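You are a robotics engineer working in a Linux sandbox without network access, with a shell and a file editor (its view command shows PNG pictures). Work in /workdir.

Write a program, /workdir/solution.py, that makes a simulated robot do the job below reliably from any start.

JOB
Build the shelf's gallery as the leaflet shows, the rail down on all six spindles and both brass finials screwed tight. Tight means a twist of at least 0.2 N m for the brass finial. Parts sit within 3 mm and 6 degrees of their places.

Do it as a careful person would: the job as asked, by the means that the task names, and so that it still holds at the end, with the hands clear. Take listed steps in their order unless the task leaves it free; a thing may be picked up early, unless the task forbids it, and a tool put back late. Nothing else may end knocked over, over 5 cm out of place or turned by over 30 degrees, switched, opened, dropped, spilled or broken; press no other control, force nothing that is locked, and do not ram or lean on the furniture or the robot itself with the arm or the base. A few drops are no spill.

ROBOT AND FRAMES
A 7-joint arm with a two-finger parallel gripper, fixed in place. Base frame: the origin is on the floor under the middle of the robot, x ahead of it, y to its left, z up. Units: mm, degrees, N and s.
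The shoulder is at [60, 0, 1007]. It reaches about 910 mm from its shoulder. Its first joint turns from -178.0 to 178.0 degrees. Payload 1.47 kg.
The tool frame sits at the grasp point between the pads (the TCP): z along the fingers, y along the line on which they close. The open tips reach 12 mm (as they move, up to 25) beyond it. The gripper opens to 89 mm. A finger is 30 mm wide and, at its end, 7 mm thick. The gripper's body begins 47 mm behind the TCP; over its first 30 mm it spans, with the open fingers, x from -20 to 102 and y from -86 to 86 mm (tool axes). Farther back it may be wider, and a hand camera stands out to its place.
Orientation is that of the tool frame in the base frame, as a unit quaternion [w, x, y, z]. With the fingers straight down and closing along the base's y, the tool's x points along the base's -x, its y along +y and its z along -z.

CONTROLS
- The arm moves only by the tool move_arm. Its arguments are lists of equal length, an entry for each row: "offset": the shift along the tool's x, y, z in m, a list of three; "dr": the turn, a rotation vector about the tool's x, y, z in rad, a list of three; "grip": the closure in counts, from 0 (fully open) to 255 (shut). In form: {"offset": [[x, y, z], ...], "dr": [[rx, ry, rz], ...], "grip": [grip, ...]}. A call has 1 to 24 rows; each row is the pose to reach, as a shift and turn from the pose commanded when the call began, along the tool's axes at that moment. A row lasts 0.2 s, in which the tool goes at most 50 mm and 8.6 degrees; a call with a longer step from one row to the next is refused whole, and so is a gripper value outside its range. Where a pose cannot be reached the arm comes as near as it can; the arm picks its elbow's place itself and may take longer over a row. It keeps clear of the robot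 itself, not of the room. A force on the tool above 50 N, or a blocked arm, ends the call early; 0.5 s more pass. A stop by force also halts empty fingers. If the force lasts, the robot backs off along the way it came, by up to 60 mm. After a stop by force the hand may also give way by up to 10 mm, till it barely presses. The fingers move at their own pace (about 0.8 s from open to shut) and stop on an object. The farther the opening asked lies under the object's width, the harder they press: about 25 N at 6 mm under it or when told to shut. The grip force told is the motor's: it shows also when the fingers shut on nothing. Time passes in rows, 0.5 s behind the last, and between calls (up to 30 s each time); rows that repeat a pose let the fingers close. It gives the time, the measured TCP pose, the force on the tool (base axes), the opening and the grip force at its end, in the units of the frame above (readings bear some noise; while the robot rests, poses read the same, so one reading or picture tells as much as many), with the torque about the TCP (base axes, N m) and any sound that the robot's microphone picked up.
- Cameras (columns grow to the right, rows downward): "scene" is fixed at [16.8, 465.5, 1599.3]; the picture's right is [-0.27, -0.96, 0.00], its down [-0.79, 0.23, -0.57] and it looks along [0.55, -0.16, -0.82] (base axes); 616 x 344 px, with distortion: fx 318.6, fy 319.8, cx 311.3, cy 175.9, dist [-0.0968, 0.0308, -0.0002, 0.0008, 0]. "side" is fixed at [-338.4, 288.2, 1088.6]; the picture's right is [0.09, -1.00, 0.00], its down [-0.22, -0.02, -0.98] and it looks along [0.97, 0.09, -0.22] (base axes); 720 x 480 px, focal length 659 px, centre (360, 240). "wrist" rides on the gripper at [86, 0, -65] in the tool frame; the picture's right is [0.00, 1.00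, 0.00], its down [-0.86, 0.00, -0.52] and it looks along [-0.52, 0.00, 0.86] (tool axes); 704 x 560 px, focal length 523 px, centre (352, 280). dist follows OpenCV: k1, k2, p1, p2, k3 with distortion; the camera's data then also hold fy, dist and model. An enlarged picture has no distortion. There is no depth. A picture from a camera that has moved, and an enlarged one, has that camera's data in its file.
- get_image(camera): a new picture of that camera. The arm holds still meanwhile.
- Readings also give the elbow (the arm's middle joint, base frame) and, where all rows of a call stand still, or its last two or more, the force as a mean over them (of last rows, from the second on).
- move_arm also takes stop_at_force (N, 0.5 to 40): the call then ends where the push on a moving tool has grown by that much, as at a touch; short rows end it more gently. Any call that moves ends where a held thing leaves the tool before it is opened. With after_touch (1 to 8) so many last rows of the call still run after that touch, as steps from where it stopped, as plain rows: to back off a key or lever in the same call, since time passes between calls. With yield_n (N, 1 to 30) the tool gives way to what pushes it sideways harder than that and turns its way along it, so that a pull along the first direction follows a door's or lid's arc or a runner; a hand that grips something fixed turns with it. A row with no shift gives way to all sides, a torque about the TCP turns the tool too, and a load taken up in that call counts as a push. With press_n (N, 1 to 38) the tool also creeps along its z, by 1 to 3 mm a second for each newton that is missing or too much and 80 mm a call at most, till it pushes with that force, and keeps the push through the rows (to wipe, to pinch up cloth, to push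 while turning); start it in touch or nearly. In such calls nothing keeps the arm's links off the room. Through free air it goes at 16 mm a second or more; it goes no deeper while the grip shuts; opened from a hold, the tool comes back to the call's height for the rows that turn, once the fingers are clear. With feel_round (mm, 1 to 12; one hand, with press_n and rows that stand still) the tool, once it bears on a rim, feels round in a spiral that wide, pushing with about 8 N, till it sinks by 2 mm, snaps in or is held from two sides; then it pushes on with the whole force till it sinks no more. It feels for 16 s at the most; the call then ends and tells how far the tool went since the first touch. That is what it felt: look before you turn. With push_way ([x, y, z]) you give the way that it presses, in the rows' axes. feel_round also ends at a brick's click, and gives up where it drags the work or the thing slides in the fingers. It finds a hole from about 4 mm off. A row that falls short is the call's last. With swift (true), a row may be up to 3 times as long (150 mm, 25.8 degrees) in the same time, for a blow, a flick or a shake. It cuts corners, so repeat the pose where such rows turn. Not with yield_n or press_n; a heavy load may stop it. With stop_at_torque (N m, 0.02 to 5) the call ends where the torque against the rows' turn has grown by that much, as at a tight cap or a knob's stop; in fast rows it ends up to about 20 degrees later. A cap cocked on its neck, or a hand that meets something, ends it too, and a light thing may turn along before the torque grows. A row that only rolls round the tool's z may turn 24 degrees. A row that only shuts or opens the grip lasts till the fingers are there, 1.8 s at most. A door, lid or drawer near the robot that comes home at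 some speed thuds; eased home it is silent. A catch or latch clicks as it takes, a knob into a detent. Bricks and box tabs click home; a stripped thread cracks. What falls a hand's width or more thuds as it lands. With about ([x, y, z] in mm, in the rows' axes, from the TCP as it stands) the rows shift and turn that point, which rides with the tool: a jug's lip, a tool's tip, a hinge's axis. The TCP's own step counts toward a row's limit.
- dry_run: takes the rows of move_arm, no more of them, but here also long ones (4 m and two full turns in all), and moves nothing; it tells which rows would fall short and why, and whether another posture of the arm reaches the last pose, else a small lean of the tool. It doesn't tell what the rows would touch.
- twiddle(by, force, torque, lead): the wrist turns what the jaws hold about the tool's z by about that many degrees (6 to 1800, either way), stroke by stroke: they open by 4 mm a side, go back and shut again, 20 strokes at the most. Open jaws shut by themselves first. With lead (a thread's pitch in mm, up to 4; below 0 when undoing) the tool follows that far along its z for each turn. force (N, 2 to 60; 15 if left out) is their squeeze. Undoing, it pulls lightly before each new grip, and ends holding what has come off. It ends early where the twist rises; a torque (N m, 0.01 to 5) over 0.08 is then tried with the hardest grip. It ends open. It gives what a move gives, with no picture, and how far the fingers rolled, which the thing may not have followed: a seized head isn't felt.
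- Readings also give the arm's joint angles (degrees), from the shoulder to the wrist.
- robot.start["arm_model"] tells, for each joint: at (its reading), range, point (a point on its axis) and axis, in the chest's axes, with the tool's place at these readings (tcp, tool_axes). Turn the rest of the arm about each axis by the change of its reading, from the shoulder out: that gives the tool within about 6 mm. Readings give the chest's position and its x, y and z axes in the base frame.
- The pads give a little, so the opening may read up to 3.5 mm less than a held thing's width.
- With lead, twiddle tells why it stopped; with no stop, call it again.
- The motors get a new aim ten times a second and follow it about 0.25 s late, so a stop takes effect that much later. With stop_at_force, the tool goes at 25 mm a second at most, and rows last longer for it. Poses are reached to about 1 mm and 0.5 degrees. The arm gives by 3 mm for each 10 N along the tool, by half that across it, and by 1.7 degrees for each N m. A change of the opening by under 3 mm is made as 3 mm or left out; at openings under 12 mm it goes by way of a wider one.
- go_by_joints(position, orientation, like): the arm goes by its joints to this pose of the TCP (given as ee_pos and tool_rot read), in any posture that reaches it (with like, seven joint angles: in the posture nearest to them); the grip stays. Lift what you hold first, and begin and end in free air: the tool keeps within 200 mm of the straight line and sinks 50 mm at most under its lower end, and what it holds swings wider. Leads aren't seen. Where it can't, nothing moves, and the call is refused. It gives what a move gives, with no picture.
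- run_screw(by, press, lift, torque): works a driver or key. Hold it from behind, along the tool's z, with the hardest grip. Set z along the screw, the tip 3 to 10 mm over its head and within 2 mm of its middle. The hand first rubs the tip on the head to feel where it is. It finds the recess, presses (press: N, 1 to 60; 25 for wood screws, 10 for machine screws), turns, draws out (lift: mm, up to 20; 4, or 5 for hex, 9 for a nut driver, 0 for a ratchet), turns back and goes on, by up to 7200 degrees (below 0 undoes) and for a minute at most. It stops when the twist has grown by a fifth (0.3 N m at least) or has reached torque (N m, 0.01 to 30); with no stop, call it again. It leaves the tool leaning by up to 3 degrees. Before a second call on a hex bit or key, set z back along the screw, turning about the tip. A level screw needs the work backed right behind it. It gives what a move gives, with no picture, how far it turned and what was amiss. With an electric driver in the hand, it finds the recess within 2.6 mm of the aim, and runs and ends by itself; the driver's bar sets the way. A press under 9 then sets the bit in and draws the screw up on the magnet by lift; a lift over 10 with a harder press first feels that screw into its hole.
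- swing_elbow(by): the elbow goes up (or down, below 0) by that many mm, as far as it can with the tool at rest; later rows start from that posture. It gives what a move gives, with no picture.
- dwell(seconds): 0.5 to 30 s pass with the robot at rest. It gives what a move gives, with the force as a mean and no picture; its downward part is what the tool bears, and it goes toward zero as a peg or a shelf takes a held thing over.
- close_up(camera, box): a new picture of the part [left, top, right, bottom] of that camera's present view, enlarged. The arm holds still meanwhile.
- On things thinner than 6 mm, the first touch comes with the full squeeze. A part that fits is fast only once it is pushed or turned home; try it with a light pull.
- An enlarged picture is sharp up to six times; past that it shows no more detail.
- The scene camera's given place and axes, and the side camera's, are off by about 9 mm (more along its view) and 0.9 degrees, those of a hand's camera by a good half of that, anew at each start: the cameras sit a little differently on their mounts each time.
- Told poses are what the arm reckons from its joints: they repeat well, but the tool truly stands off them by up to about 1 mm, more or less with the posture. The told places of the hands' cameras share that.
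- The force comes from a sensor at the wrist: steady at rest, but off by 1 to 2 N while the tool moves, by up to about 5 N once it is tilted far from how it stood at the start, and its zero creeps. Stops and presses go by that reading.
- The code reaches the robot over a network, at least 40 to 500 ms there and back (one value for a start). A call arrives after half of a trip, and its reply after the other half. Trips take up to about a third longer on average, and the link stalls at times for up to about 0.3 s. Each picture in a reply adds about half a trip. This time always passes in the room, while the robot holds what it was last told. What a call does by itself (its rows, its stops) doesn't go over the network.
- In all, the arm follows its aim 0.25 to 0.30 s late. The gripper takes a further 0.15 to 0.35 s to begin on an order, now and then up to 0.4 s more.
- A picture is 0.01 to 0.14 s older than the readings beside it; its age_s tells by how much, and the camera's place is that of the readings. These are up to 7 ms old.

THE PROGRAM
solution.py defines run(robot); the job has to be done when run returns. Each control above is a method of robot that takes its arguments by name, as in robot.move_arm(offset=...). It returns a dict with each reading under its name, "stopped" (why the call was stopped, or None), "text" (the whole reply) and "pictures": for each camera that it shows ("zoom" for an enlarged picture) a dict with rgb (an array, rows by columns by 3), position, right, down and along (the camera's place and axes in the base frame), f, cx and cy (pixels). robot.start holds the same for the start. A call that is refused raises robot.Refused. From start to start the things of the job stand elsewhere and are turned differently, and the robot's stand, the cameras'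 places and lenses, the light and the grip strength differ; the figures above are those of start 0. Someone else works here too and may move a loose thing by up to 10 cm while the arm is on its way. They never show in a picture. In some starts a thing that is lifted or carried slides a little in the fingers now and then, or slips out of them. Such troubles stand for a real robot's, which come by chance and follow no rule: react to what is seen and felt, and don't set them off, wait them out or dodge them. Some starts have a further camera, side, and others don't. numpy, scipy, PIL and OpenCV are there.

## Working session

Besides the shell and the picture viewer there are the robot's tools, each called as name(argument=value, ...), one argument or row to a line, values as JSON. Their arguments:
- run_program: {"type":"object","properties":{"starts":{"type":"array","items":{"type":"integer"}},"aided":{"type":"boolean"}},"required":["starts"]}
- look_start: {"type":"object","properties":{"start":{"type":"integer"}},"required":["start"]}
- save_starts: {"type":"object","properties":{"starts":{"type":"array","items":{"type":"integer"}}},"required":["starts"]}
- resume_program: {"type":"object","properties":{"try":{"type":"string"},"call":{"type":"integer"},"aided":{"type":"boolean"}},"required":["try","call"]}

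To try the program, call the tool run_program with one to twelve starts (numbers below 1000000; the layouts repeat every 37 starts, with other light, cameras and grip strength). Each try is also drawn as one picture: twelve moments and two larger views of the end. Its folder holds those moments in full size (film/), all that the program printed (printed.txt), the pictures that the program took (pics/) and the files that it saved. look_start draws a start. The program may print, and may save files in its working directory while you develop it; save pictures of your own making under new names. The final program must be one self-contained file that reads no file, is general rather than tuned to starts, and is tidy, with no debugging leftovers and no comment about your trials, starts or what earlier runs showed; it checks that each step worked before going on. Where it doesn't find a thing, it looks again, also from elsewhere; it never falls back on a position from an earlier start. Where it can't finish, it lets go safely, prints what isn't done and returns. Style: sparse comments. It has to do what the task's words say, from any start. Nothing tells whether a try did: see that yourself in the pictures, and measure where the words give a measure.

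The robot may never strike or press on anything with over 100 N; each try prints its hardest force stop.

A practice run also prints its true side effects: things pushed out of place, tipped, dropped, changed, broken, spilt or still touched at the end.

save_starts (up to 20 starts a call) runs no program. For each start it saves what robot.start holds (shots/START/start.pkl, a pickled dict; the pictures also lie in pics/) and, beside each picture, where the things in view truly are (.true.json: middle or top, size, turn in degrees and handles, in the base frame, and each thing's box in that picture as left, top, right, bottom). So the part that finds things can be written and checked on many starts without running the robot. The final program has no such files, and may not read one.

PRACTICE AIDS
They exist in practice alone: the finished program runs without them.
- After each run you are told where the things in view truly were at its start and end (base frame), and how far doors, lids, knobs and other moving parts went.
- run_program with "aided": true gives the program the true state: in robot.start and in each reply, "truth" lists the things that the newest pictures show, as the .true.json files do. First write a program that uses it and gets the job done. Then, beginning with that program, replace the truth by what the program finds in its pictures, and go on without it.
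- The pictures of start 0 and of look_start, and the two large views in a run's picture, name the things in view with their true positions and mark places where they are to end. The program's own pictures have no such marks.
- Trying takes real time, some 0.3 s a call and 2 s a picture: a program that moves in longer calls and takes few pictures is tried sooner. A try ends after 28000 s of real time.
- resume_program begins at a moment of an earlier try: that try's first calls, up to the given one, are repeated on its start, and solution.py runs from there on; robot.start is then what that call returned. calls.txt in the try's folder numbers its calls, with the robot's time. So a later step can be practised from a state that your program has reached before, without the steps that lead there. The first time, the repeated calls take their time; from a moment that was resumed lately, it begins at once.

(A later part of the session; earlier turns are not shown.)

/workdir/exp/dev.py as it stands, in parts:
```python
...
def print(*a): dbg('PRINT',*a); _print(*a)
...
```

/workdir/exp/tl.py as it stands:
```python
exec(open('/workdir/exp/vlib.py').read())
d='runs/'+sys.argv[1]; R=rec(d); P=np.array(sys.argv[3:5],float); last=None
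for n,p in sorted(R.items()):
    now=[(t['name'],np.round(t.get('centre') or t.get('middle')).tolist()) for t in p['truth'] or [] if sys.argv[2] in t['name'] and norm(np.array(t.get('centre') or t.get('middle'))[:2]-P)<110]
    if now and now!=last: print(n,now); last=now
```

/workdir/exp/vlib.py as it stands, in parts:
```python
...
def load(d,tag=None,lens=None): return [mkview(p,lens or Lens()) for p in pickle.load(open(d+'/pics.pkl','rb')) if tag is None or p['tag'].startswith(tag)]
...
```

```bash
cd /workdir; ./lg 046_start70 | head -120 | cut -c1-220
```

```text
< calibrate (T[-0.9 -4.8 -0.3] z[-0.01 -0.    1.  ] T[505.4 293.9 761.5] z[0. 0. 1.] 0.34)  
< fit_rail (T[389.6 173.1 761.8] z[ 0.  0. -1.] 0.94)  16s
< take_stock None table 739.5 rail T[389.6 173.1 761.8] z[ 0.  0. -1.] boards 3 leaflet True parts green spindle@[679.5 -58.9 786.8]/1 green spindle@[249.2 433.7 787.9]/1 post@[770.8 128.6 768.3]/0 po
> handle_rail
< fit_rail (T[389.4 173.9 762.9] z[-0.01 -0.01  1.  ] 0.90)  18s
< inspect_rail None T[389.4 173.9 762.9] z[-0.01 -0.01  1.  ] 38s
< rail_grasp (48.30 G(psi0 lean1 x0 z18 open36.0 w22))  
> seat_next
< inspect white spindle@[633.   -6.1 786.3]/0 share 0.84 d [ 0.01  0.   -0.05] r [-0.04  0.    0.  ] [43, 45] 15s
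< grasp (3.29 G(psi0 lean0 x0 z16 open29.9 w16))  
#46 2  p [649.6  94.8 874.7] F [ 1.  -0.9 -2.8] w 29.9 
hover fit share 0.84 d [1.4  0.02 1.49] r [-0.03  0.37  0.  ] [50]
#51 1  p [634.   -6.9 857.3] F [-0.1 -0.2  0.7] w 29.9 
#52 16 {'sf': 4.0} p [634.7  -6.7 803.9] F [-0.3  0.   0.7] w 29.9 
#53 2  p [634.6  -6.7 803.9] F [-0.2  0.   0.8] w 15.5 
#54 6  p [634.3  -6.6 830.2] F [-0.1 -0.1  0.5] w 15.5 
route [37, 119, 119, 43] turn 20
< measure_hold False share 0.83 d [ 2.16  0.62 -1.31] r -0.2 v58 
< track_shelf True share 0.92 d [ 4.85 -0.56 -0.21] r [ 0.    0.   -0.03] [58] 
#59 1  p [575.  182.5 834.8] F [-0.1  0.1  0.9] w 15.5 
#60 10 {'sf': 3} p [575.  182.6 812.9] F [-0.3  0.2  0.4] w 15.5 stopped in row 10: TOUCH
#61 10 {'press_n': 6, 'push_way': [-0.0019793406981773133, 0.0018682852393460405, 0.9999962958484716], 'yield_n': 1} p [575.1 182.7 806.9] F [-0.7 -0.5  5.1] w 15.5 
#62 3 {'sf': 5} p [575.  182.6 806.9] F [0.2 0.  0.6] w 15.5 stopped in row 3: TOUCH
#63 2  p [574.3 182.4 807.1] F [-0.3 -0.1  0.4] w 23.0 
#64 5  p [574.9 181.9 881.9] F [-0.3 -0.1  0.5] w 23.0 
standing white spindle None share 0.90 d [1.11 0.41 1.6 ] r [-0.61  0.26  0.  ] [65]
standing white spindle 0.24 share 0.88 d [ 0.66 -0.64  0.24] r [-0.31  0.04  0.  ] [67, 69]
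> seat_next
< inspect white spindle@[677.9  33.4 787.3]/0 share 0.72 d [-0.03  0.01  0.03] r [-0.05  0.05  0.  ] [72, 75] 11s
< grasp (1.75 G(psi0 lean0 x0 z16 open29.9 w16))  
#76 2  p [683.8  56.6 917.7] F [-0.2 -0.1  0. ] w 30.2 
hover fit share 0.89 d [ 0.51 -0.42  0.3 ] r [-0.01  0.7   0.  ] [79]
#80 1  p [678.5  32.2 858.8] F [-0.1  0.   0.5] w 30.2 
#81 16 {'sf': 4.0} p [679.   32.5 803.7] F [-0.2  0.   0.6] w 30.2 
#82 2  p [678.9  32.5 803.7] F [0.2 0.  0.7] w 15.5 
#83 6  p [678.2  32.7 830.5] F [0.  0.3 0.6] w 15.5 
route [38, 38, 78, 43, 43] turn 27
< measure_hold False share 0.83 d [ 2.29  0.59 -1.97] r 0.3 v86 3s
< track_shelf True share 1.00 d [ 5.25  0.22 -0.62] r [ 0.    0.   -0.04] [86] 
#87 1  p [521.  272.3 835.5] F [-0.4  0.   0.3] w 15.5 
#88 10 {'sf': 3} p [520.7 273.1 812.8] F [-0.2  0.5  0.7] w 15.5 stopped in row 10: TOUCH
#89 10 {'press_n': 6, 'push_way': [0.0026342704918117213, -0.007505125261750482, 0.9999683663515465], 'yield_n': 1} p [521.1 273.3 806.6] F [-1.3  0.1  5.5] w 15.5 
#90 3 {'sf': 5} p [520.9 273.2 806.6] F [0.1 0.6 1. ] w 15.5 stopped in row 3: TOUCH
#91 2  p [520.4 272.2 806.7] F [0.  0.2 0.7] w 23.0 
#92 5  p [519.7 273.5 881.6] F [ 0.1 -0.1  0.7] w 23.0 
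standing white spindle 1.35 share 0.89 d [0.46 0.28 1.35] r [-0.41 -0.08 -0.  ] [93]
> seat_next
< inspect green spindle@[248.8 434.7 786.9]/0 share 0.84 d [-0.01  0.01  0.05] r [-0.01  0.02 -0.  ] [95, 97] 12s
< grasp (4.12 G(psi0 lean0 x0 z16 open29.9 w16))  
#98 2  p [242.8 456.3 920. ] F [0.  0.2 0.1] w 29.9 
hover fit share 0.71 d [-0.22 -0.39 -0.99] r [0.15 0.13 0.  ] [100]
#101 1  p [249.  434.4 858.2] F [0.1 0.3 1. ] w 29.9 
#102 17 {'sf': 4.0} p [248.2 434.5 801.9] F [-0.1  0.2  0.8] w 29.9 
#103 2  p [248.3 434.6 802.2] F [0.  0.3 0.9] w 15.1 
#104 6  p [248.4 434.1 828.6] F [0.  0.4 0.4] w 15.1 
route [36, 36, 43, 43] turn 24
< measure_hold False share 0.87 d [ 0.67 -0.21  0.06] r 0.4 v106 
< track_shelf True share 1.00 d [4.84 0.48 0.01] r [ 0.    0.   -0.01] [106] 
#107 1  p [464.9 361.8 834.6] F [0.  0.  0.6] w 15.1 
#108 10 {'sf': 3} p [465.5 361.3 811.1] F [0.1 0.5 0.8] w 15.1 stopped in row 10: TOUCH
#109 10 {'press_n': 6, 'push_way': [0.005445906622890302, -0.006001553526275486, 0.9999671611839681], 'yield_n': 1} p [465.2 361.1 805.3] F [-0.8 -0.2  5.7] w 15.1 
#110 3 {'sf': 5} p [465.  361.  805.4] F [0.2 0.3 1.4] w 15.1 stopped in row 3: TOUCH
#111 2  p [464.6 360.6 805.1] F [ 0.2 -0.2  0.8] w 23.0 
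#112 5  p [464.2 360.6 879.6] F [ 0.  -0.2  0.8] w 23.0 
standing green spindle -0.93 share 0.77 d [ 0.69 -1.03 -0.93] r [ 0.05  0.08 -0.  ] [113]
> seat_next
< inspect white spindle@[243.3 526.3 786.6]/0 share 0.91 d [ 0.   -0.01 -0.04] r [ 0.02  0.   -0.  ] [115, 117] 13s
< grasp (2.78 G(psi0 lean0 x0 z16 open29.9 w16))  
#118 2  p [231.3 545.9 919.5] F [0.1 0.4 0.4] w 29.9 
hover fit share 0.95 d [-0.15  0.41  0.51] r [-0.26  0.03  0.  ] [120]
#121 1  p [243.2 527.4 858.5] F [ 0.1 -0.1  0.8] w 29.9 
#122 16 {'sf': 4.0} p [243.3 527.3 803.4] F [0.1 0.2 0.9] w 29.9 
#123 2  p [243.2 527.2 803.2] F [0.  0.2 0.7] w 15.8 
#124 6  p [242.9 526.7 830.3] F [0.  0.1 0.8] w 15.8 
route [38, 119, 119, 44] turn 22
< measure_hold False share 0.82 d [ 0.85  0.06 -1.44] r 0.5 v128 
< track_shelf True share 0.30 d [ 0.16  0.01 -0.21] r [0.   0.   0.02] [128] 
#129 1  p [438.7 406.7 834.8] F [0.  0.3 0.8] w 15.8 
#130 10 {'sf': 3} p [438.3 406.3 810.6] F [-0.5  0.   0.8] w 15.8 
#131 6 {'sf': 5} p [438.1 406.  806.3] F [-0.4  0.2  1.2] w 15.8 stopped in row 6: TOUCH
#132 2  p [438.2 406.1 806.3] F [-0.2  0.4  0.7] w 23.0 
#133 5  p [437.4 406.2 881.5] F [-0.2  0.1  0.6] w 23.0 
standing white spindle 1.08 share 0.92 d [0.05 1.1  1.08] r [-0.42 -0.29 -0.  ] [134]
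> seat_next
< inspect white spindle@[199.9 485.  787. ]/0 share 0.89 d [-0.    0.   -0.01] r [ 0.01  0.03 -0.  ] [136, 138] 6s
< grasp (3.52 G(psi0 lean0 x0 z16 open29.9 w16))  
#139 2  p [221.9 475.1 919.2] F [-0.1  0.2  1. ] w 30.2 
hover fit share 0.94 d [0.21 0.11 0.21] r [-0.24  0.1   0.  ] [142]
#143 1  p [199.9 485.3 858.5] F [-0.2  0.2  0.3] w 30.2 
#144 16 {'sf': 4.0} p [200.2 485.4 803.3] F [-0.1  0.   0.7] w 30.2 
#145 2  p [200.2 485.3 803.2] F [-0.1 -0.2  0.6] w 15.8 
#146 6  p [200.4 484.3 829.9] F [-0.4  0.1  0.5] w 15.8 
route [38, 99, 99, 43] turn 34
< measure_hold False share 0.87 d [ 0.25  0.14 -0.52] r -0.1 v150 
< track_shelf True share 0.45 d [0.61 0.3  0.08] r [0.   0.   0.01] [150] 
#151 1  p [492.  316.6 834.7] F [-0.2 -0.2  0.5] w 15.8 
#152 10 {'sf': 3} p [492.3 316.4 811.7] F [-0.1  0.2  0.7] w 15.8 stopped in row 10: TOUCH
#153 10 {'press_n': 6, 'push_way': [-0.003486440136848133, -0.0005042563475886783, 0.9999937952061037], 'yield_n': 1} p [492.6 316.6 806.1] F [-1.3 -0.3  5.8] w 15.8 
#154 3 {'sf': 5} p [492.6 316.6 806.1] F [-0.1  0.1  1. ] w 15.8 stopped in row 3: TOUCH
#155 2  p [491.8 315.5 806.3] F [-0.3  0.3  0.4] w 23.0 
#156 5  p [492.  315.8 881.1] F [-0.4  0.5  0.5] w 23.0 
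standing white spindle 1.28 share 0.88 d [0.54 0.08 1.28] r [-0.69 -0.09 -0.  ] [157]
> seat_next
< inspect green spindle@[679.3 -58.6 786.4]/0 share 0.79 d [0.02 0.02 0.07] r [0.03 0.02 0.  ] [159, 162] 9s
< grasp (4.45 G(psi0 lean0 x0 z16 open29.9 w16))  
#163 2  p [ 649.  -155.7  872.7] F [1.5 2.2 3.1] w 30.2 
hover fit share 0.83 d [-1.02 -0.23 -0.96] r [-0.17 -0.39  0.  ] [167]
#168 1  p [678.  -58.7 858.1] F [-0.2  0.6  0.7] w 30.2 
#169 17 {'sf': 4.0} p [678.3 -58.3 801.6] F [-0.2  0.2  0.5] w 30.2 
#170 2  p [678.4 -58.3 801.8] F [-0.1  0.2  0.7] w 15.5 
#171 6  p [678.  -58.6 827.4] F [-0.2  0.1  0.2] w 15.5 
route [35, 119, 119, 43] turn 29
< measure_hold False share 0.82 d [ 0.95 -0.46  0.02] r 0.6 v175 
< track_shelf True share 1.00 d [ 4.83 -0.23  0.13] r [ 0.    0.   -0.02] [175] 
#176 1  p [546.9 227.7 834.2] F [-0.3  0.3  0.6] w 15.5 
#177 10 {'sf': 3} p [546.8 227.8 809.4] F [-0.2  0.3  0.5] w 15.5 
#178 6 {'sf': 5} p [546.8 227.9 805. ] F [-0.5  0.4  0.8] w 15.5 stopped in row 6: TOUCH
#179 2  p [546.9 227.9 805. ] F [-0.1  0.2  0.3] w 23.0 
#180 5  p [546.3 228.2 879.5] F [-0.3  0.3  0.5] w 23.0 
standing green spindle -1.83 share 0.70 d [ 0.67 -0.74 -1.83] r [ 0.89 -0.04  0.  ] [181]
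```

```bash
cd /workdir && cat src/h_plan.py; cat exp/dev.py
```

```text
HOVER = 55
# Where a part's middle lies on the pads (across them, and back from the tips), and the cost of that.
PADS = [(0, 9, 0), (0, 6, 8), (6, 7, 6), (-6, 7, 6), (9, 5, 16), (-9, 5, 16), (11, 3.5, 30), (-11, 3.5, 30)]
PITCHES = [0] + [sign * deg for deg in (12, 22, 30, 36, 42, 48, 54, 60, 66, 76, 90, 105, 120, 143, 165) for sign in (1, -1)]
SLIGHT_PITCHES = [deg for deg in PITCHES if abs(deg) < 70]
HEADINGS = [turn(UP, deg) for deg in range(0, 360, 15)]


def cheapest(options, rest, slack=8):
    """The best of (cost, option) pairs, where rest(option) gives the rest of the cost and a result."""
    best, least = None, math.inf
    for cost, option in sorted(options, key=lambda o: o[0]):
        if cost + slack >= least:
            break
        more, result = rest(option)
        if cost + more < least:
            best, least = result, cost + more
    return least, best


def way_up(tool):
    """The steepest direction in the plane of the pads."""
    return unit(UP - (UP @ tool[:3, 1]) * tool[:3, 1])


def holding(kind, pitch, x=0, depth=9):
    """The pose in the tool of a turned part whose head leans toward the camera by pitch."""
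    axis = turn([0, 1, 0], -pitch) @ -UP
    return pose(frame(axis, np.array([0.0, 1, 0])), [x, 0, tip_reach(2 * kind.radius) - depth])


def openings(width):
    return [min(width + spare, Arm.FULL) for spare in (14, 9, 6)]


def resting(kind, tilt, spot):
    return pose(turn([0, 1, 0], tilt), spot + kind.resting_height(abs(tilt)) * UP)


class Grasp:
    """The tool's pose on a thing, the opening to come with, the thing's pose in the tool and its width there."""

    def __init__(self, tool, opening, hold, width):
        self.tool, self.opening, self.hold, self.width = tool, opening, hold, width


class Planner:
    """Chooses how to take things and set them down so that the hand stays clear and within reach."""

    def __init__(self, scene):
        self.scene, self.arm, self.space = scene, scene.arm, scene.space
        self.failed = []

    def mistrust(self, tool):
        """The cost of poses like those that have failed."""
        return sum(35 * (norm(flat(T[:3, 3] - tool[:3, 3])) < 35 and abs(T[:3, 1] @ tool[:3, 1]) > 0.9) for T in self.failed)

    def passage(self, tool, openings, skip=(), rise=HOVER):
        """The cost of coming down to a pose, and the best of the openings for it."""
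        poses = [shifted(tool, d * way_up(tool)) for d in np.linspace(0, rise, int(rise / 14) + 1)]
        clear, best = 0.8, None
        for opening in openings:
            least = math.inf
            for T in poses:
                least = min(least, self.space.hand_clearance(T, opening, skip))
                if least < clear:
                    break
            else:
                clear, best = least + 0.3, opening
            if least < -6 or clear > 4:
                break
        q = best and self.arm.posture(tool)[0]
        if q is None or self.space.arm_clearance(self.arm.model.frames(q)[0]) < 0:
            return math.inf, None
        return 10 * max(0, 3 - clear) + max(0, 7 - clear) + self.arm.reachable([poses[-1], tool]), best

    def lean_cost(self, tool):
        """A first guess at how awkward a pose is; endless if it is plainly impossible."""
        lean = angle(tool[:3, 2], -UP)
        wrist = norm(apply(tool, [0, 0, -247]) - self.arm.model.shoulder)
        if lean > 80 or wrist > 700:
            return math.inf
        swing = angle(flat(tool[:3, 0]), flat(tool[:3, 3] - self.arm.model.shoulder))
        return 0.3 * lean + 0.05 * swing + 0.3 * max(0, wrist - 630) + 0.6 * abs(90 - angle(tool[:3, 1], UP))

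    def setting(self, hold, targets, width, skip=(), rise=HOVER, free=True):
        """The cost and the best pose for a held thing; targets are (cost, pose), and may be free to turn about the vertical."""
        options = []
        for cost, target in targets:
            if self.arm.lowest(target @ inv(hold), width + 7) > self.space.table:
                outward = unit(flat(target[:3, 3] - self.arm.model.shoulder))
                for R in HEADINGS if free else HEADINGS[:1]:
                    T = turned(target, R, target[:3, 3])
                    # A lying part is easiest to stand up with its head toward the robot.
                    awry = 30 * free * (T[:3, 2] @ outward + norm(T[:2, 2]))
                    tool = T @ inv(hold)
                    options.append((cost + awry + self.lean_cost(tool) + self.mistrust(tool), T))
        return cheapest([o for o in options if o[0] < math.inf],
                        lambda T: (self.passage(T @ inv(hold), [width + 7], skip, rise)[0], T))

    def grasp(self, part, targets, pitches, rise=HOVER, skews=(0,), pads=PADS):
        """The cost and the best grasp of a turned part for bringing it to one of the targets."""
        kind, standing = part.kind, abs(part.axis[2]) > 0.94
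        # With its head toward the camera, a part's lean in the fingers is hard to measure.
        holds = [(cost + 0.35 * min(abs(pitch), 66) + 10 * (30 < pitch < 66), holding(kind, pitch, x, depth))
                 for pitch in pitches for x, depth, cost in pads]
        leans = range(0, 180, 15) if standing else (0, 8, -8, 16, -16, 24, -24)
        options = []
        for axis in [part.axis] if standing or not kind.reversible else [part.axis, -part.axis]:
            level = frame(axis, across(axis) if standing else np.cross(UP, axis))
            for roll, skew in [(deg + half, skew) for skew in skews for deg in ((0,) if skew else leans) for half in (0, 180)]:
                T = pose(level @ turn(UP, roll), part.centre)
                askew = turned(T, turn(UP, skew), part.centre)
                for i, (cost, hold) in enumerate(holds):
                    tool = askew @ inv(hold)
                    if tool[2, 2] < -0.3:
                        options.append((cost + 40 * bool(skew) + self.lean_cost(tool) + self.mistrust(tool), (tool, T, (i, skew))))
        settings = {}

        def rest(option):
            tool, T, key = option
            width = np.ptp(kind.whole[0]) + 1 if key[1] else 2 * kind.radius
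            if settings.get(key) == math.inf or self.arm.lowest(tool, 2 * kind.radius) < self.space.table + 0.8:
                return math.inf, None
            cost, opening = self.passage(tool, openings(width))
            if cost < math.inf and key not in settings:
                settings[key] = self.setting(inv(tool) @ T, targets, width, [part], rise)[0]
            return cost + settings.get(key, 0), Grasp(tool, opening, inv(tool) @ T, width)

        return cheapest([o for o in options if o[0] < math.inf], rest, 20)

    def rail_grasp(self, targets, rough=False):
        """The cost and the best grasp of the rail for bringing it to one of the targets; a rough one may be far out, shallow or askew."""
        options = []
        offsets = (0, 25, -25, 55, -55) + (95, -95, 135, -135, 175, -175) * rough
        grips = np.vstack([box((0, 90, 180, 270), [0], (0, 180)), box((0, 180), (12, -12, 17, -17, 23, -23, 30, -30), (0, 180))])
        for roll, skew, half in grips[rough | (grips[:, 1] == 0)]:
            R = turn([1, 0, 0], roll + skew)
            _, y, z = (RAIL @ R.T).T
            width, top = np.ptp(y), z[np.abs(y) > y.max() - 0.1].max()
            for x, depth, _ in box(offsets, (14, 11, 8) + (6, 4.5, 3.5) * rough, [0]):
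                hold = pose(turn([0, 1, 0], 180) @ turn(UP, half) @ R, [x, 0, tip_reach(width) - depth + top])
                tool = self.scene.rail @ inv(hold)
                if tool[2, 2] < -0.55:
                    cost = (300 + 7 * abs(x)) / depth + 200 * (abs(x) > 55) + 40 * bool(skew)
                    options.append((cost + self.lean_cost(tool) + self.mistrust(tool), (tool, hold, width)))

        def rest(option):
            tool, hold, width = option
            cost, opening = self.passage(tool, openings(width))
            if cost < math.inf:
                cost += self.setting(hold, targets, width, ['rail'], free=False)[0]
            return cost, Grasp(tool, opening, hold, width)

        return cheapest([o for o in options if o[0] < math.inf], rest)

    def either_end(self, targets, rail):
        """The rail's targets both ways round, with the cost of turning it that far."""
        return [(cost + 0.6 * angle(T[:3, 0], rail[:3, 0]), T) for cost, target in targets for T in (target, slid(target, [0, 0, 0, 180]))]

    def beds(self, rail):
        """Where to set down a rail that lies badly: best so far over that it falls a quarter turn toward right side up."""
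        scene = self.scene
        bars = [(abs(x) / 2, slid(T, [x, 0, BARS[0][:, 2].max(), 0])) for corners, T in scene.boards if corners is RAIL_BOARD for x in (0, 60, -60)]
        options, as_it_lies = [], 400 if rail[2, 3] < self.space.table + 20 else 900
        for sign in (1, -1):
            for cost, T in bars + [(25, slid(scene.shelf, [0, 55, 0, 0]))]:
                options += [(cost + more, T, sign * roll) for more, roll in ((0, 0), (60, 42), (90, 50), (as_it_lies, 90), (as_it_lies, 180))]
            # From upside down, the lower finger needs room: between the bars, or beyond the shelf's edge.
            options += [(cost + 10 * (roll - 100), slid(T, [0, -8 * sign, 0, 0]), sign * roll) for cost, T in bars for roll in (110, 114, 117)]
            for x, y, deg in box((0, 80, -80), (SHELF[:, 1].min() + 22, SHELF[:, 1].max() - 22), (90, 70, 110, 50, 130)):
                options += [(15 * (roll - 100), slid(scene.shelf, [x, y, 0, deg]), sign * roll) for roll in (120, 123)]
        targets = []
        for cost, level, roll in options:
            if abs(roll) <= 90 * math.ceil((angle(rail[:3, 2], UP) - 20) / 90):
                R = turn([1, 0, 0], roll)
                T = pose(R, -(RAIL @ R.T)[:, 2].min() * UP)
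                room = apply(T, box_edges(RAIL, 8)) * [1.02, 2.2, 1] + 3 * UP
                if self.space.load_clearance(apply(level, room), ['rail']) > 2:
                    targets.append((cost, level @ T))
        return self.either_end(targets, rail)

    def spots(self, near, skip=(), count=5):
        """Free places to set down a small part, each with a cost; the best lie well away from the table's edge."""
        scene, shoulder = self.scene, flat(self.arm.model.shoulder)
        middle = bearing(scene.shelf[:3, 3] - shoulder)
        places = [shoulder + r * heading(middle + d) + self.space.table * UP for r in range(420, 691, 30) for d in range(-54, 55, 3)]
        places = [P for P in places if within(scene.top, P) > 50] + list(apply(scene.shelf, box(range(-160, 161, 40), [60], [0])))
        rated = []
        for P in places:
            solids = self.space.near(P, 130, skip)
            low = min([s.distance(P[None] + 5 * UP)[0] for s in solids if s.points[:, 2].max() > P[2] + 2], default=130)
            high = min([s.distance(P[None] + 40 * UP)[0] for s in solids if s.points[:, 2].max() > P[2] + 30], default=130)
            if low > 28:
                reach = 0.1 * abs(norm(flat(P) - shoulder) - 520) + 0.08 * norm(P - near) + 0.5 * (P[2] - self.space.table)
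                brink = 0.5 * max(0, 180 - within(scene.top, P))
                rated.append((0.3 * max(0, 110 - high) + 0.4 * max(0, 55 - low) + reach + brink, P))
        chosen = []
        for cost, P in sorted(rated, key=lambda r: r[0]):
            if len(chosen) < count and all(norm(P - Q) > 70 for _, Q in chosen):
                chosen.append((cost, P))
        return [(cost - chosen[0][0], P) for cost, P in chosen]


class RodSearch:
    """How likely it is that the rail fits the rods at each shift and turn from where the pictures put it."""
    CATCH = 1.4

    def __init__(self):
        spans = np.arange(-7, 7.1, 0.5), np.arange(-5, 5.1, 0.5), [0], np.arange(-1, 1.01, 0.1)
        self.moves = np.stack(np.meshgrid(*spans, indexing='ij'), -1).reshape(len(spans[0]), len(spans[1]), -1, 4)
        self.ends = self.moves[..., None, :2] + np.radians(self.moves[..., None, 3:]) * SLOTS[::7, 1::-1]
        self.odds = (1 + np.sum((self.moves / [3, 3, 1, 0.5]) ** 2, -1)) ** -3

    def guess(self):
        return self.moves.reshape(-1, 4)[np.argmax(gaussian_filter(self.odds, 1.4, mode='constant'))]

    def learn(self, rail, missed):
        off = np.linalg.norm(self.ends - (apply(rail, SLOTS[::7]) - SLOTS[::7])[:, :2], axis=-1)
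        passing = 0.05 + 0.9 * ramp(-off, -self.CATCH - 0.5, -self.CATCH + 0.5)
        self.odds = self.odds * np.where(missed, 1 - passing, passing).prod(-1)


import pickle as _pk, functools as _ft, os as _os, time as _tm, traceback as _tb
np.set_printoptions(suppress=True,precision=2,linewidth=190)
_LOG=open('log.txt','w'); _print=print
def dbg(*a): _print(*a,file=_LOG,flush=True)
_PICS=[]; _N=[0]; _D=[0]; _TRUTH=[None]; _JOB=[None]
def _fmt(x):
    if isinstance(x,Part): return '%s@%s/%.0f'%(x.kind.name,np.round(x.centre,1),angle(x.axis,UP))
    if isinstance(x,Kind): return x.name
    if isinstance(x,Grasp): return 'G(psi%.0f lean%.0f x%.0f z%.0f open%s w%.0f)'%(math.degrees(math.atan2(x.hold[0,2],-x.hold[2,2])),angle(x.tool[:3,2],-UP),x.hold[0,3],x.hold[2,3],x.opening,x.width)
    if isinstance(x,np.ndarray): return 'T%s z%s'%(np.round(x[:3,3],1),np.round(x[:3,2],2)) if x.shape==(4,4) else (str(np.round(x,1)) if x.size<8 else 'arr')
    if isinstance(x,(float,np.floating)): return '%.2f'%x
    if isinstance(x,View): return 'v%d'%x.n
    if isinstance(x,(tuple,list)): return '('+' '.join(map(_fmt,x))+')' if len(x)<7 else 'list%d'%len(x)
    if isinstance(x,(int,str,bool,np.bool_,type(None))): return str(x)
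    return '.'
def _trace(cls,name,after=None,quiet=False):
    f=getattr(cls,name) if cls else globals()[name]
    def g(*a,**k):
        if not quiet: dbg('  '*_D[0]+'>',name,*[_fmt(x) for x in a[bool(cls):]])
        _D[0]+=1; t0=_tm.time()
        try: r=f(*a,**k)
        except Trouble as e: dbg('  '*_D[0]+'!',name,e); raise
        finally: _D[0]-=1
        if r is not None or after: dbg('  '*_D[0]+'<',name,_fmt(r),after(*a) if after else '','%.0fs'%(_tm.time()-t0) if _tm.time()-t0>3 else '')
        return r
    setattr(cls,name,g) if cls else globals().__setitem__(name,g)
class _Robot:
    def __init__(s,r): s.r=r; s.start=r.start; s.Refused=r.Refused
    def __getattr__(s,n):
        def f(**k):
            try: r=getattr(s.r,n)(**k)
            except s.r.Refused as e: dbg('  '*_D[0]+'REFUSED',n,e,np.array(k.get('like',0)),np.array(k.get('position',0)),_JOB[0].arm.q); raise
            _N[0]+=1
            if r.get('truth'): _TRUTH[0]=r['truth']
            if n not in('get_image','go_by_joints','close_up','dry_run') or r.get('stopped'):
                dbg('  '*_D[0]+'#%d'%_N[0],n,len(k.get('grip',[])) or '',{a:b for a,b in k.items() if a not in('offset','dr','grip','position','orientation','like')} or '','p',np.array(r['ee_pos']),'F',np.array(r['wrist_force']),'w',r['width'],(r.get('stopped') or '').replace('the force on the tool changed by as much as was asked; the commanded pose now lies on the row\'s line, as far along as the tool got','TOUCH'),
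                    *([l for l in r['text'].split('\n') if not l.startswith(('time','ee_pos','tool_rot','wrist_force','width','grasp_f','joint','elbow','chest'))] if n=='twiddle' or 'sound' in r['text'] or 'feel_round' in k or 'stop_at_torque' in k else []))
            return r
        return f
_oldlook=Arm.look
def _look(self,*a,**k):
    v=_oldlook(self,*a,**k); v.n=_N[0]; j=_JOB[0]
    _PICS.append(dict(n=v.n,told=v.told,f=v.f,centre=v.centre,opening=v.opening,mount=self.lens.mount,pine=self.lens.pine,q=self.q,hold=j and j.hand.hold,kind=j and j.hand.kind and j.hand.kind.name,width=j and j.hand.width,ready=j and j.rail_ready,tight=j and set(j.tight),shelf=j and j.scene.shelf,seated=j and set(j.scene.seated),truth=_TRUTH[0],
        parts=j and [(p.kind.name,p.pose) for p in j.scene.parts],rail=j and j.scene.rail,railed=j and j.scene.railed,capped=j and set(j.scene.capped),boards=j and [(c is RAIL_BOARD,T) for c,T in j.scene.boards],leaflet=j and j.scene.leaflet,top=j and j.scene.top,table=self.space.table))
    return v
Arm.look=_look
_oldfit=fit
def fit(place,spreads,views,contour,reaches):
    T,share=_oldfit(place,spreads,views,contour,reaches); _LAST[:]=[share,inv(place(np.zeros(len(spreads))))@T,[v.n for v in views][:3]]
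    return T,share
_LAST=[]
def _last(*a): return 'share %.2f d %s r %s %s'%(_LAST[0],_LAST[1][:3,3],np.degrees(rotvec(_LAST[1][:3,:3])),_LAST[2])
def _stock(sc,*a): return 'table %.1f rail %s boards %d leaflet %s parts %s'%(sc.space.table,_fmt(sc.rail),len(sc.boards),sc.leaflet is not None,' '.join(_fmt(p) for p in sc.parts))
def _mh(h,v):
    if not h.kind: return 'rail hold %s pitch %.1f'%(h.hold[:3,3],90-angle(h.hold[:3,0],UP))
    return 'share %.2f d %s r %.1f v%d'%(_FH[0],_FH[1][:3,3],np.degrees(rotvec(_FH[1][:3,:3]))[1],v.n)
_FH=[0,0]; _oldfh=fit_held
def fit_held(view,kind,hold):
    r=_oldfh(view,kind,hold); _FH[:]=[r[1],inv(hold)@r[0]]; return r
_oldroute=Arm.route
def _route(self,goal):
    r=_oldroute(self,goal)
    if self.load is not None and len(r)>1: dbg('  '*_D[0]+'route',[int(self.lowest(self.model.frames(q)[0,-1])-self.space.table) for q in [self.q]+r],'turn %.0f'%np.abs(goal-self.q).max())
    return r
Arm.route=_route
_oldlearn=RodSearch.learn
def _learn(self,rail,missed): dbg('  '*_D[0]+'rods',(apply(rail,SLOTS[::7])-SLOTS[::7]).ravel(),missed); _oldlearn(self,rail,missed)
RodSearch.learn=_learn
for _n in 'restage seat_next handle_rail mount_rail cap_next resume_screwing screw'.split(): _trace(Job,_n)
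for _n in 'set_down lay_rail put_away'.split(): _trace(Hand,_n)
for _n in 'land line_up'.split(): _trace(Hand,_n,None,True)
_trace(Hand,'measure_hold',_mh,True)
_oldclose=Hand.close_on
def _close(self,*a,**k): dbg('  '*_D[0]+'hover fit',_last()); return _oldclose(self,*a,**k)
Hand.close_on=_close
_trace(Scene,'take_stock',_stock,True); _trace(Scene,'track_shelf',_last,True); _trace(Scene,'inspect',_last,True); _trace(Scene,'inspect_rail',lambda s:_fmt(s.rail),True); _trace(Scene,'survey')
_trace(Scene,'audit',lambda s,v:'seated %s railed %s capped %s'%(sorted(s.seated),s.railed,s.capped),True)
_oldst=Scene.standing
def _st(self,views,kind,*a):
    r=_oldst(self,views,kind,*a)
    if len(views)<3 or kind is FINIAL and r is not None or r is None and _LAST[0]>0.35: dbg('  '*_D[0]+'standing',kind.name,_fmt(r),_last())
    return r
Scene.standing=_st
_trace(None,'fit_rail',None,True)
_trace(None,'calibrate',None,True); _trace(Planner,'grasp',None,True); _trace(Planner,'rail_grasp',None,True)
def print(*a): dbg('PRINT',*a); _print(*a)
Job.PATIENCE=6
def main(job): job.run()
def run(robot):
    t0=_tm.time(); c0=_tm.process_time()
    try: _JOB[0]=Job(_Robot(robot)); main(_JOB[0])
    except Exception: dbg(_tb.format_exc()[-700:]); print(_tb.format_exc().split('\n')[-2][-150:])
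    finally: _pk.dump(_PICS,open('pics.pkl','wb')); dbg('END calls',_N[0],'pics',len(_PICS),'real %.0f cpu %.0f'%(_tm.time()-t0,_tm.process_time()-c0))
```

```bash
cd /workdir && ./lg 046_start70 | awk '/cap_next/{c++} c>=1' | cut -c1-250 | grep -v "^< fit_rail" | sed -n 1,110p
```

```text
> cap_next
< inspect finial@[133.4 461.6 749.8]/143 share 0.78 d [0.01 0.03 0.08] r [ 0.37 -0.02  0.  ] [273, 275] 6s
< grasp (inf None)  
> restage finial@[133.4 461.6 749.8]/143 0
< grasp (inf None)  
< grasp (83.00 G(psi-120 lean23 x-9 z20 open38.8 w25))  4s
#276 2  p [122.6 485.  885.2] F [-0.4  0.3 -0.1] w 38.5 
hover fit share 0.85 d [ 0.19 -0.26 -0.81] r [-0.92  0.19 -0.  ] [279]
#280 1  p [134.  462.7 826.5] F [-0.1  1.1  1. ] w 38.5 
#281 16 {'sf': 4.0} p [133.3 462.7 772.6] F [-0.3  1.1  1.1] w 38.5 
#282 2  p [133.3 462.7 772.6] F [-0.3  1.1  0.7] w 24.5 
#283 6  p [133.6 462.2 797.7] F [-0.2  1.3 -0.1] w 24.5 
> set_down list8 True
route [24, 39, 39, 29] turn 73
< measure_hold False share 0.82 d [-0.2  -0.31  0.08] r 0.5 v287 
#288 1  p [179.4 571.7 797.4] F [ 0.2  0.1 -1.1] w 24.5 
#289 14 {'sf': 2.5} p [179.2 572.3 769.1] F [ 0.3 -0.4 -0.3] w 24.5 stopped in row 11: TOUCH
< land -0.39  10s
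#290 2  p [179.2 572.3 769.1] F [ 0.5  0.3 -0.4] w 31.7 
#291 4  p [178.6 571.9 825. ] F [ 0.3 -0.2 -0.6] w 31.7 
< set_down finial@[175.5 558.4 752.2]/104  12s
< restage finial@[175.5 558.4 752.2]/104  24s
< inspect finial@[178.1 565.4 752.6]/77 share 0.77 d [-0.03 -0.    0.03] r [-0.07  0.28  0.  ] [293, 295] 6s
< grasp (inf None)  
> restage finial@[178.1 565.4 752.6]/77 1
< grasp (77.23 G(psi-42 lean35 x-6 z18 open38.8 w25))  7s
#296 2  p [198.6 558.1 886.2] F [0.1 0.1 0.7] w 38.5 
hover fit share 0.86 d [ 0.58 -0.2  -0.38] r [ 0.12 -0.85 -0.  ] [299]
#300 1  p [177.1 560.5 826. ] F [0.7 1.4 2.4] w 38.5 
#301 17 {'sf': 4.0} p [176.5 560.3 770.8] F [0.7 1.2 2.5] w 38.5 
#302 2  p [176.4 560.4 770.8] F [0.9 1.1 2.4] w 24.5 
#303 6  p [176.6 560.2 796.1] F [0.7 1.1 1.6] w 24.5 
> set_down list15 True
route [25, 69, 69, 29] turn 86
< measure_hold False share 0.77 d [-2.07 -0.19  0.34] r -0.3 v307 
#308 1  p [163.8 564.6 798.6] F [-1.2  0.8 -3.2] w 24.5 
#309 14 {'sf': 2.5} p [164.  565.1 771.7] F [-0.9  1.  -1.9] w 24.5 stopped in row 11: TOUCH
< land 0.43  11s
#310 2  p [164.  565.1 771.6] F [-1.1  1.1 -2.1] w 31.7 
#311 4  p [164.  564.8 826.1] F [-1.2  0.6 -2.5] w 31.7 
< set_down finial@[175.4 558.5 759.9]/10  12s
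< restage finial@[175.4 558.5 759.9]/10  29s
< inspect finial@[174.  559.4 758.4]/0 share 0.60 d [ 0.05  0.05 -0.04] r [-0.24  0.43  0.  ] [313, 316] 5s
< grasp (5.75 G(psi0 lean0 x0 z16 open38.8 w25))  
#317 2  p [262.9 509.6 841.4] F [3.7 0.  3.9] w 38.5 
hover fit share 0.90 d [-0.18 -0.16 -1.39] r [-1.76  1.81  0.  ] [321]
#322 1  p [174.  559.1 829.6] F [-0.1  0.3  0.5] w 38.5 
#323 17 {'sf': 4.0} p [173.8 558.9 773.2] F [-0.1  0.2  0.6] w 38.5 
#324 2  p [173.7 558.8 773. ] F [-0.5  0.3  0.5] w 24.8 
#325 6  p [173.8 558.5 799.2] F [-0.4  0.6 -0.3] w 24.8 
route [25, 25, 124, 124] turn 25
< measure_hold False share 0.81 d [ 1.17  0.01 -0.48] r 1.6 v327 
< track_shelf True share 0.77 d [ 5.04 -0.08  0.15] r [ 0.    0.   -0.17] [327] 
#328 1  p [412.4 450.2 896.8] F [-0.6  0.3 -0.6] w 24.8 
#329 12 {'sf': 3} p [412.2 450.3 873.9] F [-0.6  0.2  0.3] w 24.8 stopped in row 11: TOUCH
#330 10 {'press_n': 6, 'push_way': [0.03006406593961684, 0.0020824191120549836, 0.9995458045831712], 'yield_n': 1} p [411.7 449.5 870.8] F [-0.9  0.6  4.3] w 24.5 
#331 20 {'sf': 2.5} p [410.9 448.8 870.7] F [-0.8  0.4  0.6] w 24.5 stopped in row 4: TOUCH
> screw 0
#332 twiddle  {'by': 1080, 'force': 15, 'torque': 0.3, 'lead': 1} p [411.2 448.8 870.5] F [0.1 0.2 0.5] w 36.4  mean force: [0.23, 0.4, 0.65] ft_torque: [-0.03, -0.01, -0.01] fingers rolled: 1080.
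#333 twiddle  {'by': 1080, 'force': 15, 'torque': 0.3, 'lead': 1} p [409.8 448.  868.3] F [-0.1  0.5  0.8] w 37.4  mean force: [-0.09, 0.45, 0.74] ft_torque: [-0.06, -0.03, -0.01] fingers rolled: 
#334 twiddle  {'by': 1080, 'force': 15, 'torque': 0.3, 'lead': 1} p [409.6 448.1 867.1] F [-0.1  0.1  0.9] w 37.1 the twist at the wrist rose to the torque asked for mean force: [0.06, 0.5, 0.8] f
#335 4  p [409.7 447.2 922.6] F [0.3 0.4 0.6] w 37.1 
< track_shelf True share 0.83 d [ 4.82 -0.41 -0.09] r [0.  0.  0.6] [337, 339] 
standing finial -2.38 share 0.82 d [-0.    0.03 -2.38] r [-0.73  0.11 -0.  ] [337, 339]
> cap_next
! cap_next a finial is missing
PRINT looking again: a finial is missing
> put_away
> survey
< track_shelf True share 0.57 d [ 5.54 -1.07 -0.43] r [ 0.    0.   -0.18] [341, 343, 345] 
standing finial -3.00 share 0.60 d [-0.83 -0.03 -3.  ] r [ 2.24 -1.91  0.  ] [341, 343, 345]
< audit None seated [0, 1, 2, 3, 4, 5, 6, 7] railed True capped {0} 
< take_stock None table 739.5 rail None boards 3 leaflet True parts white spindle@[ 789.3 -257.8  783.4]/2 21s
> survey
< track_shelf True share 0.48 d [ 4.61  0.17 -0.29] r [ 0.    0.   -0.19] [359, 361, 363] 3s
standing finial -1.92 share 0.62 d [-0.18  0.09 -1.92] r [-2.03  0.12 -0.  ] [359, 361, 363]
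< audit None seated [0, 1, 2, 3, 4, 5, 6, 7] railed True capped {0} 
< take_stock None table 739.5 rail None boards 3 leaflet True parts  24s
> cap_next
! cap_next a finial is missing
PRINT looking again: a finial is missing
> put_away
> survey
< track_shelf True share 0.56 d [ 5.42  0.17 -0.34] r [0.   0.   0.18] [387, 389, 391] 
standing finial -1.76 share 0.67 d [-0.18  0.22 -1.76] r [ 1.19 -1.22 -0.  ] [387, 389, 391]
< audit None seated [0, 1, 2, 3, 4, 5, 6, 7] railed True capped {0} 
< take_stock None table 739.5 rail None boards 3 leaflet True parts  26s
> survey
< track_shelf True share 0.52 d [ 4.61  0.12 -0.51] r [ 0.    0.   -0.18] [405, 407, 409] 
standing finial -3.49 share 0.58 d [ 0.46 -0.09 -3.49] r [-1.38  1.73  0.  ] [405, 407, 409]
< audit None seated [0, 1, 2, 3, 4, 5, 6, 7] railed True capped {0} 
< take_stock None table 739.5 rail None boards 3 leaflet True parts  20s
> cap_next
! cap_next a finial is missing
PRINT looking again: a finial is missing
> put_away
> survey
< track_shelf True share 0.59 d [ 5.31  0.02 -0.41] r [0.   0.   0.08] [429, 431, 433] 
standing finial -2.88 share 0.68 d [ 0.28 -0.12 -2.88] r [-1.67 -0.17 -0.  ] [429, 431, 433]
< audit None seated [0, 1, 2, 3, 4, 5, 6, 7] railed True capped {0} 
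< take_stock None table 739.5 rail None boards 3 leaflet True parts  14s
> survey
< track_shelf True share 0.56 d [ 4.34 -0.06 -0.01] r [0.   0.   0.04] [447, 449, 451] 3s
standing finial -2.68 share 0.55 d [ 0.39 -0.06 -2.68] r [-0.22 -0.94 -0.  ] [447, 449, 451]
< audit None seated [0, 1, 2, 3, 4, 5, 6, 7] railed True capped {0} 
< take_stock None table 739.5 rail None boards 3 leaflet True parts white spindle@[ 802.3 -261.5  784. ]/3 22s
> cap_next
! cap_next a finial is missing
PRINT looking again: a finial is missing
> put_away
```

```bash
cd /workdir && python3 exp/tl.py 046_start70 finial 631 -65 | head -30; ./lg 046_start70 | sed -n 3p; grep -n "take_stock" runs/046_start70/log.txt | head -1 | cut -c1-900; ./lg 046_start70 | sed -n 120,185p | cut -c1-200
```

```text
3 [('brass finial', [631.0, -65.0, 761.0])]
< take_stock None table 739.5 rail T[389.6 173.1 761.8] z[ 0.  0. -1.] boards 3 leaflet True parts green spindle@[679.5 -58.9 786.8]/1 green spindle@[249.2 433.7 787.9]/1 post@[770.8 128.6 768.3]/0 po
3:< take_stock None table 739.5 rail T[389.6 173.1 761.8] z[ 0.  0. -1.] boards 3 leaflet True parts green spindle@[679.5 -58.9 786.8]/1 green spindle@[249.2 433.7 787.9]/1 post@[770.8 128.6 768.3]/0 post@[403.5 552.5 767.7]/1 finial@[133.4 461.4 750.1]/145 finial@[633.6 -70.1 759.4]/93 white spindle@[ 789.3 -257.8  783.4]/2 white spindle@[242.9 525.8 787.4]/1 white spindle@[633.2  -6.4 788. ]/0 white spindle@[677.9  33.5 787.9]/0 white spindle@[200.5 483.9 787.8]/0 157s
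standing green spindle -1.83 share 0.70 d [ 0.67 -0.74 -1.83] r [ 0.89 -0.04  0.  ] [181]
> seat_next
< inspect post@[770.6 129.  767.4]/0 share 0.86 d [ 0.    0.01 -0.05] r [ 0.03  0.02 -0.  ] [184, 187] 6s
< grasp (26.51 G(psi22 lean22 x-0 z16 open38 w24))  
#188 2  p [756.5 148.  900.1] F [-0.4  0.3  0.1] w 38.2 
hover fit share 0.89 d [-0.13  0.04 -0.33] r [-0.13  0.04  0.  ] [191]
#192 1  p [764.9 127.7 837. ] F [-0.8  1.  -0.2] w 38.2 
#193 17 {'sf': 4.0} p [764.5 127.5 781.7] F [-0.6  1.1 -0.2] w 38.2 
#194 2  p [764.5 127.5 781.6] F [-0.4  1.  -0.1] w 22.7 
#195 6  p [764.8 127.4 807.5] F [-0.9  1.  -0.5] w 22.7 
route [25, 25, 124, 124] turn 41
< measure_hold False share 0.80 d [ 0.14 -0.06  0.84] r -0.2 v197 
< track_shelf True share 0.41 d [ 0.   -0.68 -0.07] r [0.   0.   0.02] [197] 
#198 1  p [593.5 136.5 903.2] F [-0.7  0.9 -0.5] w 22.7 
#199 10 {'sf': 3} p [593.8 136.7 878.1] F [-0.6  0.9 -0.5] w 22.7 
#200 21 {'sf': 5} p [594.3 136.1 803.7] F [-0.7  1.   0.2] w 22.7 stopped in row 20: TOUCH
#201 2  p [593.5 136.6 803.7] F [-0.9  1.  -0.2] w 31.0 
#202 5  p [593.4 136.2 878.6] F [-1.1  1.2 -0.4] w 31.0 
standing post -0.24 share 0.83 d [-0.03  0.05 -0.24] r [-0.65 -0.03  0.  ] [203]
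> seat_next
< inspect post@[403.8 552.4 767.5]/0 share 0.88 d [ 0.01  0.   -0.01] r [ 0.01 -0.   -0.  ] [207, 210] 12s
< grasp (11.38 G(psi0 lean0 x0 z16 open38 w24))  
#211 2  p [308.3 592.5 854.3] F [-0.8  1.9 -3.8] w 38.2 
hover fit share 0.90 d [0.15 0.67 0.41] r [-0.34  0.3   0.  ] [215]
#216 1  p [404.3 553.5 838.4] F [-0.5  0.3  0.5] w 38.2 
#217 16 {'sf': 4.0} p [404.1 552.9 783.7] F [-0.2  0.5  0.6] w 38.2 
#218 2  p [404.1 552.9 783.9] F [-0.1  0.3  0.8] w 21.2 
#219 6  p [403.7 552.9 809.8] F [-0.3  0.2  0.1] w 21.2 
route [25, 54, 123, 123] turn 23
< measure_hold False share 0.88 d [ 1.21  0.35 -0.82] r 0.2 v222 
< track_shelf True share 0.29 d [ 0.38  1.12 -0.02] r [0.   0.   0.07] [222] 
#223 1  p [412.1 449.5 906.6] F [-0.5  0.2  0.3] w 21.2 
#224 10 {'sf': 3} p [412.1 450.2 884.5] F [-0.6  0.3  0.7] w 21.2 stopped in row 10: TOUCH
#225 10 {'press_n': 6, 'push_way': [-0.00010294552548202242, -0.0016058731973107151, 0.9999987052809073], 'yield_n': 1} p [411.6 449.5 866. ] F [-0.2  0.   0.3] w 21.2 
#226 18 {'sf': 5} p [411.7 449.9 805.8] F [-0.4  0.5  0.8] w 21.2 stopped in row 18: TOUCH
#227 2  p [411.7 450.  805.7] F [-0.2  0.3  0.4] w 31.7 
#228 5  p [411.4 449.7 881.2] F [-0.2  0.3  0.2] w 31.7 
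standing post -0.68 share 0.77 d [ 0.12  0.18 -0.68] r [ 0.23 -0.06 -0.  ] [229]
> handle_rail
< track_shelf True share 0.74 d [ 4.93 -0.33 -0.09] r [ 0.    0.   -0.08] [231, 233, 235] 
< audit None seated [0, 1, 2, 3, 4, 5, 6, 7] railed False capped set() 3s
< fit_rail (T[389.6 174.  763. ] z[-0.01 -0.01  1.  ] 0.89)  16s
< inspect_rail None T[389.6 174.  763. ] z[-0.01 -0.01  1.  ] 28s
< rail_grasp (43.43 G(psi0 lean1 x0 z18 open36.0 w22))  
#248 2  p [253.8 245.2 928. ] F [-0.1  0.7  0.8] w 35.6 
hover fit share 1.00 d [ 0.   -0.06 -0.03] r [ 0.   -0.03  0.1 ] [251]
#252 1  p [389.2 173.3 836. ] F [-0.1  0.5  0.6] w 35.6 
#253 17 {'sf': 4.0} p [389.6 174.  780.5] F [0.  0.6 0.5] w 35.6 
#254 2  p [389.6 174.  780.7] F [0.1 0.  0.6] w 22.0 
#255 8  p [389.3 174.  835.9] F [-0.1  0.3  0.1] w 22.0 
> mount_rail
route [71, 71, 124, 115, 115] turn 38
< measure_hold False rail hold [-0.    0.16 18.41] pitch -0.2 
< track_shelf True share 0.98 d [ 0.   -0.04 -0.  ] r [0.   0.   0.13] [258] 
#259 1  p [506.1 293.8 878.1] F [-0.1  0.3  0. ] w 22.0 
#260 8 {'sf': 4} p [506.3 293.4 860.8] F [-0.2  0.2  0.1] w 22.0 
rods [-0.47  0.23 16.65 -0.47 -0.61 18.2 ] [np.False_, np.False_]
#261 12 {'sf': 8} p [506.4 293.8 842.8] F [-1.8 -1.1  4. ] w 22.0 
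#262 2  p [506.4 293.8 842.8] F [-0.1  0.3  0.6] w 29.2 
#263 4  p [506.4 293.7 896.1] F [-0.3  0.   0.5] w 29.2 
< track_shelf True share 0.57 d [5.37 0.03 0.12] r [ 0.    0.   -0.12] [265, 267, 269] 4s
< audit None seated [0, 1, 2, 3, 4, 5, 6, 7] railed True capped set() 
> cap_next
< inspect finial@[133.4 461.6 749.8]/143 share 0.78 d [0.01 0.03 0.08] r [ 0.37 -0.02  0.  ] [273, 275] 6s
< grasp (inf None)  
> restage finial@[133.4 461.6 749.8]/143 0
```

```bash
cd /workdir && cat exp/tl.py; python3 - <<'E'
import pickle,numpy as np
P=pickle.load(open('runs/046_start70/pics.pkl','rb'))
last=None
for p in P:
    t=p['truth']
    f=[(x.get('name'),np.round(x.get('middle',x.get('top'))).tolist()) for x in (t if isinstance(t,list) else t.get('things',[])) if 'finial' in str(x.get('name'))] if t else None
    mine=[(k,np.round(T[:3,3]).tolist()) for k,T in p['parts'] if k=='finial']
    s=(f,mine)
    if s!=last and p['n']<345: print(p['n'],np.round(p['told'][:3,3]) if hasattr(p['told'],'shape') else '',f,mine)
    last=s
E
```

```text
exec(open('/workdir/exp/vlib.py').read())
d='runs/'+sys.argv[1]; R=rec(d); P=np.array(sys.argv[3:5],float); last=None
for n,p in sorted(R.items()):
    now=[(t['name'],np.round(t.get('centre') or t.get('middle')).tolist()) for t in p['truth'] or [] if sys.argv[2] in t['name'] and norm(np.array(t.get('centre') or t.get('middle'))[:2]-P)<110]
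    if now and now!=last: print(n,now); last=nowAttributeError: 'NoneType' object has no attribute 'rint'

The above exception was the direct cause of the following exception:

Traceback (most recent call last):
  File "<stdin>", line 6, in <module>
TypeError: loop of ufunc does not support argument 0 of type NoneType which has no callable rint method
```

```bash
cd /workdir && python3 - <<'E'
import pickle,numpy as np
P=pickle.load(open('runs/046_start70/pics.pkl','rb'))
last=None
for p in P:
    t=p['truth']
    f=[np.round(x.get('centre') or x.get('middle')).tolist() for x in t if 'finial' in x['name']] if t else None
    mine=[np.round(T[:3,3]).tolist() for k,T in p['parts'] if k=='finial']
    s=(f,mine)
    if s!=last and p['n']<345: print(p['n'],np.round(p['told'][:3,3]),f,mine)
    last=s
E
```

```text
3 [ 541.  269. 1191.] [[134.0, 464.0, 754.0], [631.0, -65.0, 761.0]] []
33 [167. 218. 984.] [[134.0, 464.0, 754.0], [631.0, -65.0, 761.0]] [[133.0, 461.0, 750.0], [634.0, -70.0, 759.0]]
50 [720.  -7. 922.] [[134.0, 464.0, 754.0], [631.0, -65.0, 761.0]] [[133.0, 461.0, 750.0], [633.0, -69.0, 760.0]]
58 [660. 183. 900.] [[134.0, 464.0, 754.0], [431.0, 36.0, 12.0]] [[133.0, 461.0, 750.0], [633.0, -69.0, 760.0]]
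142 [223. 568. 922.] [[134.0, 464.0, 754.0], [431.0, 36.0, 12.0]] [[633.0, -69.0, 760.0], [133.0, 462.0, 749.0]]
167 [766. -58. 922.] [[134.0, 464.0, 754.0], [431.0, 36.0, 12.0]] [[133.0, 462.0, 749.0]]
279 [166. 505. 919.] [[134.0, 464.0, 754.0], [431.0, 36.0, 12.0]] [[133.0, 462.0, 750.0]]
287 [205. 670. 838.] [[175.0, 562.0, 784.0], [431.0, 36.0, 12.0]] []
293 [209. 672. 943.] [[178.0, 569.0, 752.0], [431.0, 36.0, 12.0]] [[175.0, 558.0, 752.0]]
299 [186. 594. 928.] [[178.0, 569.0, 752.0], [431.0, 36.0, 12.0]] [[178.0, 565.0, 753.0]]
307 [ 70. 619. 810.] [[174.0, 559.0, 786.0], [431.0, 36.0, 12.0]] []
313 [ 76. 618. 944.] [[173.0, 560.0, 755.0], [431.0, 36.0, 12.0]] [[175.0, 559.0, 760.0]]
321 [197. 643. 893.] [[173.0, 560.0, 755.0], [431.0, 36.0, 12.0]] [[174.0, 559.0, 758.0]]
327 [473. 510. 963.] [[412.0, 449.0, 881.0], [431.0, 36.0, 12.0]] []
337 [ 502.  500. 1018.] [[409.0, 448.0, 847.0], [431.0, 36.0, 12.0]] []
```

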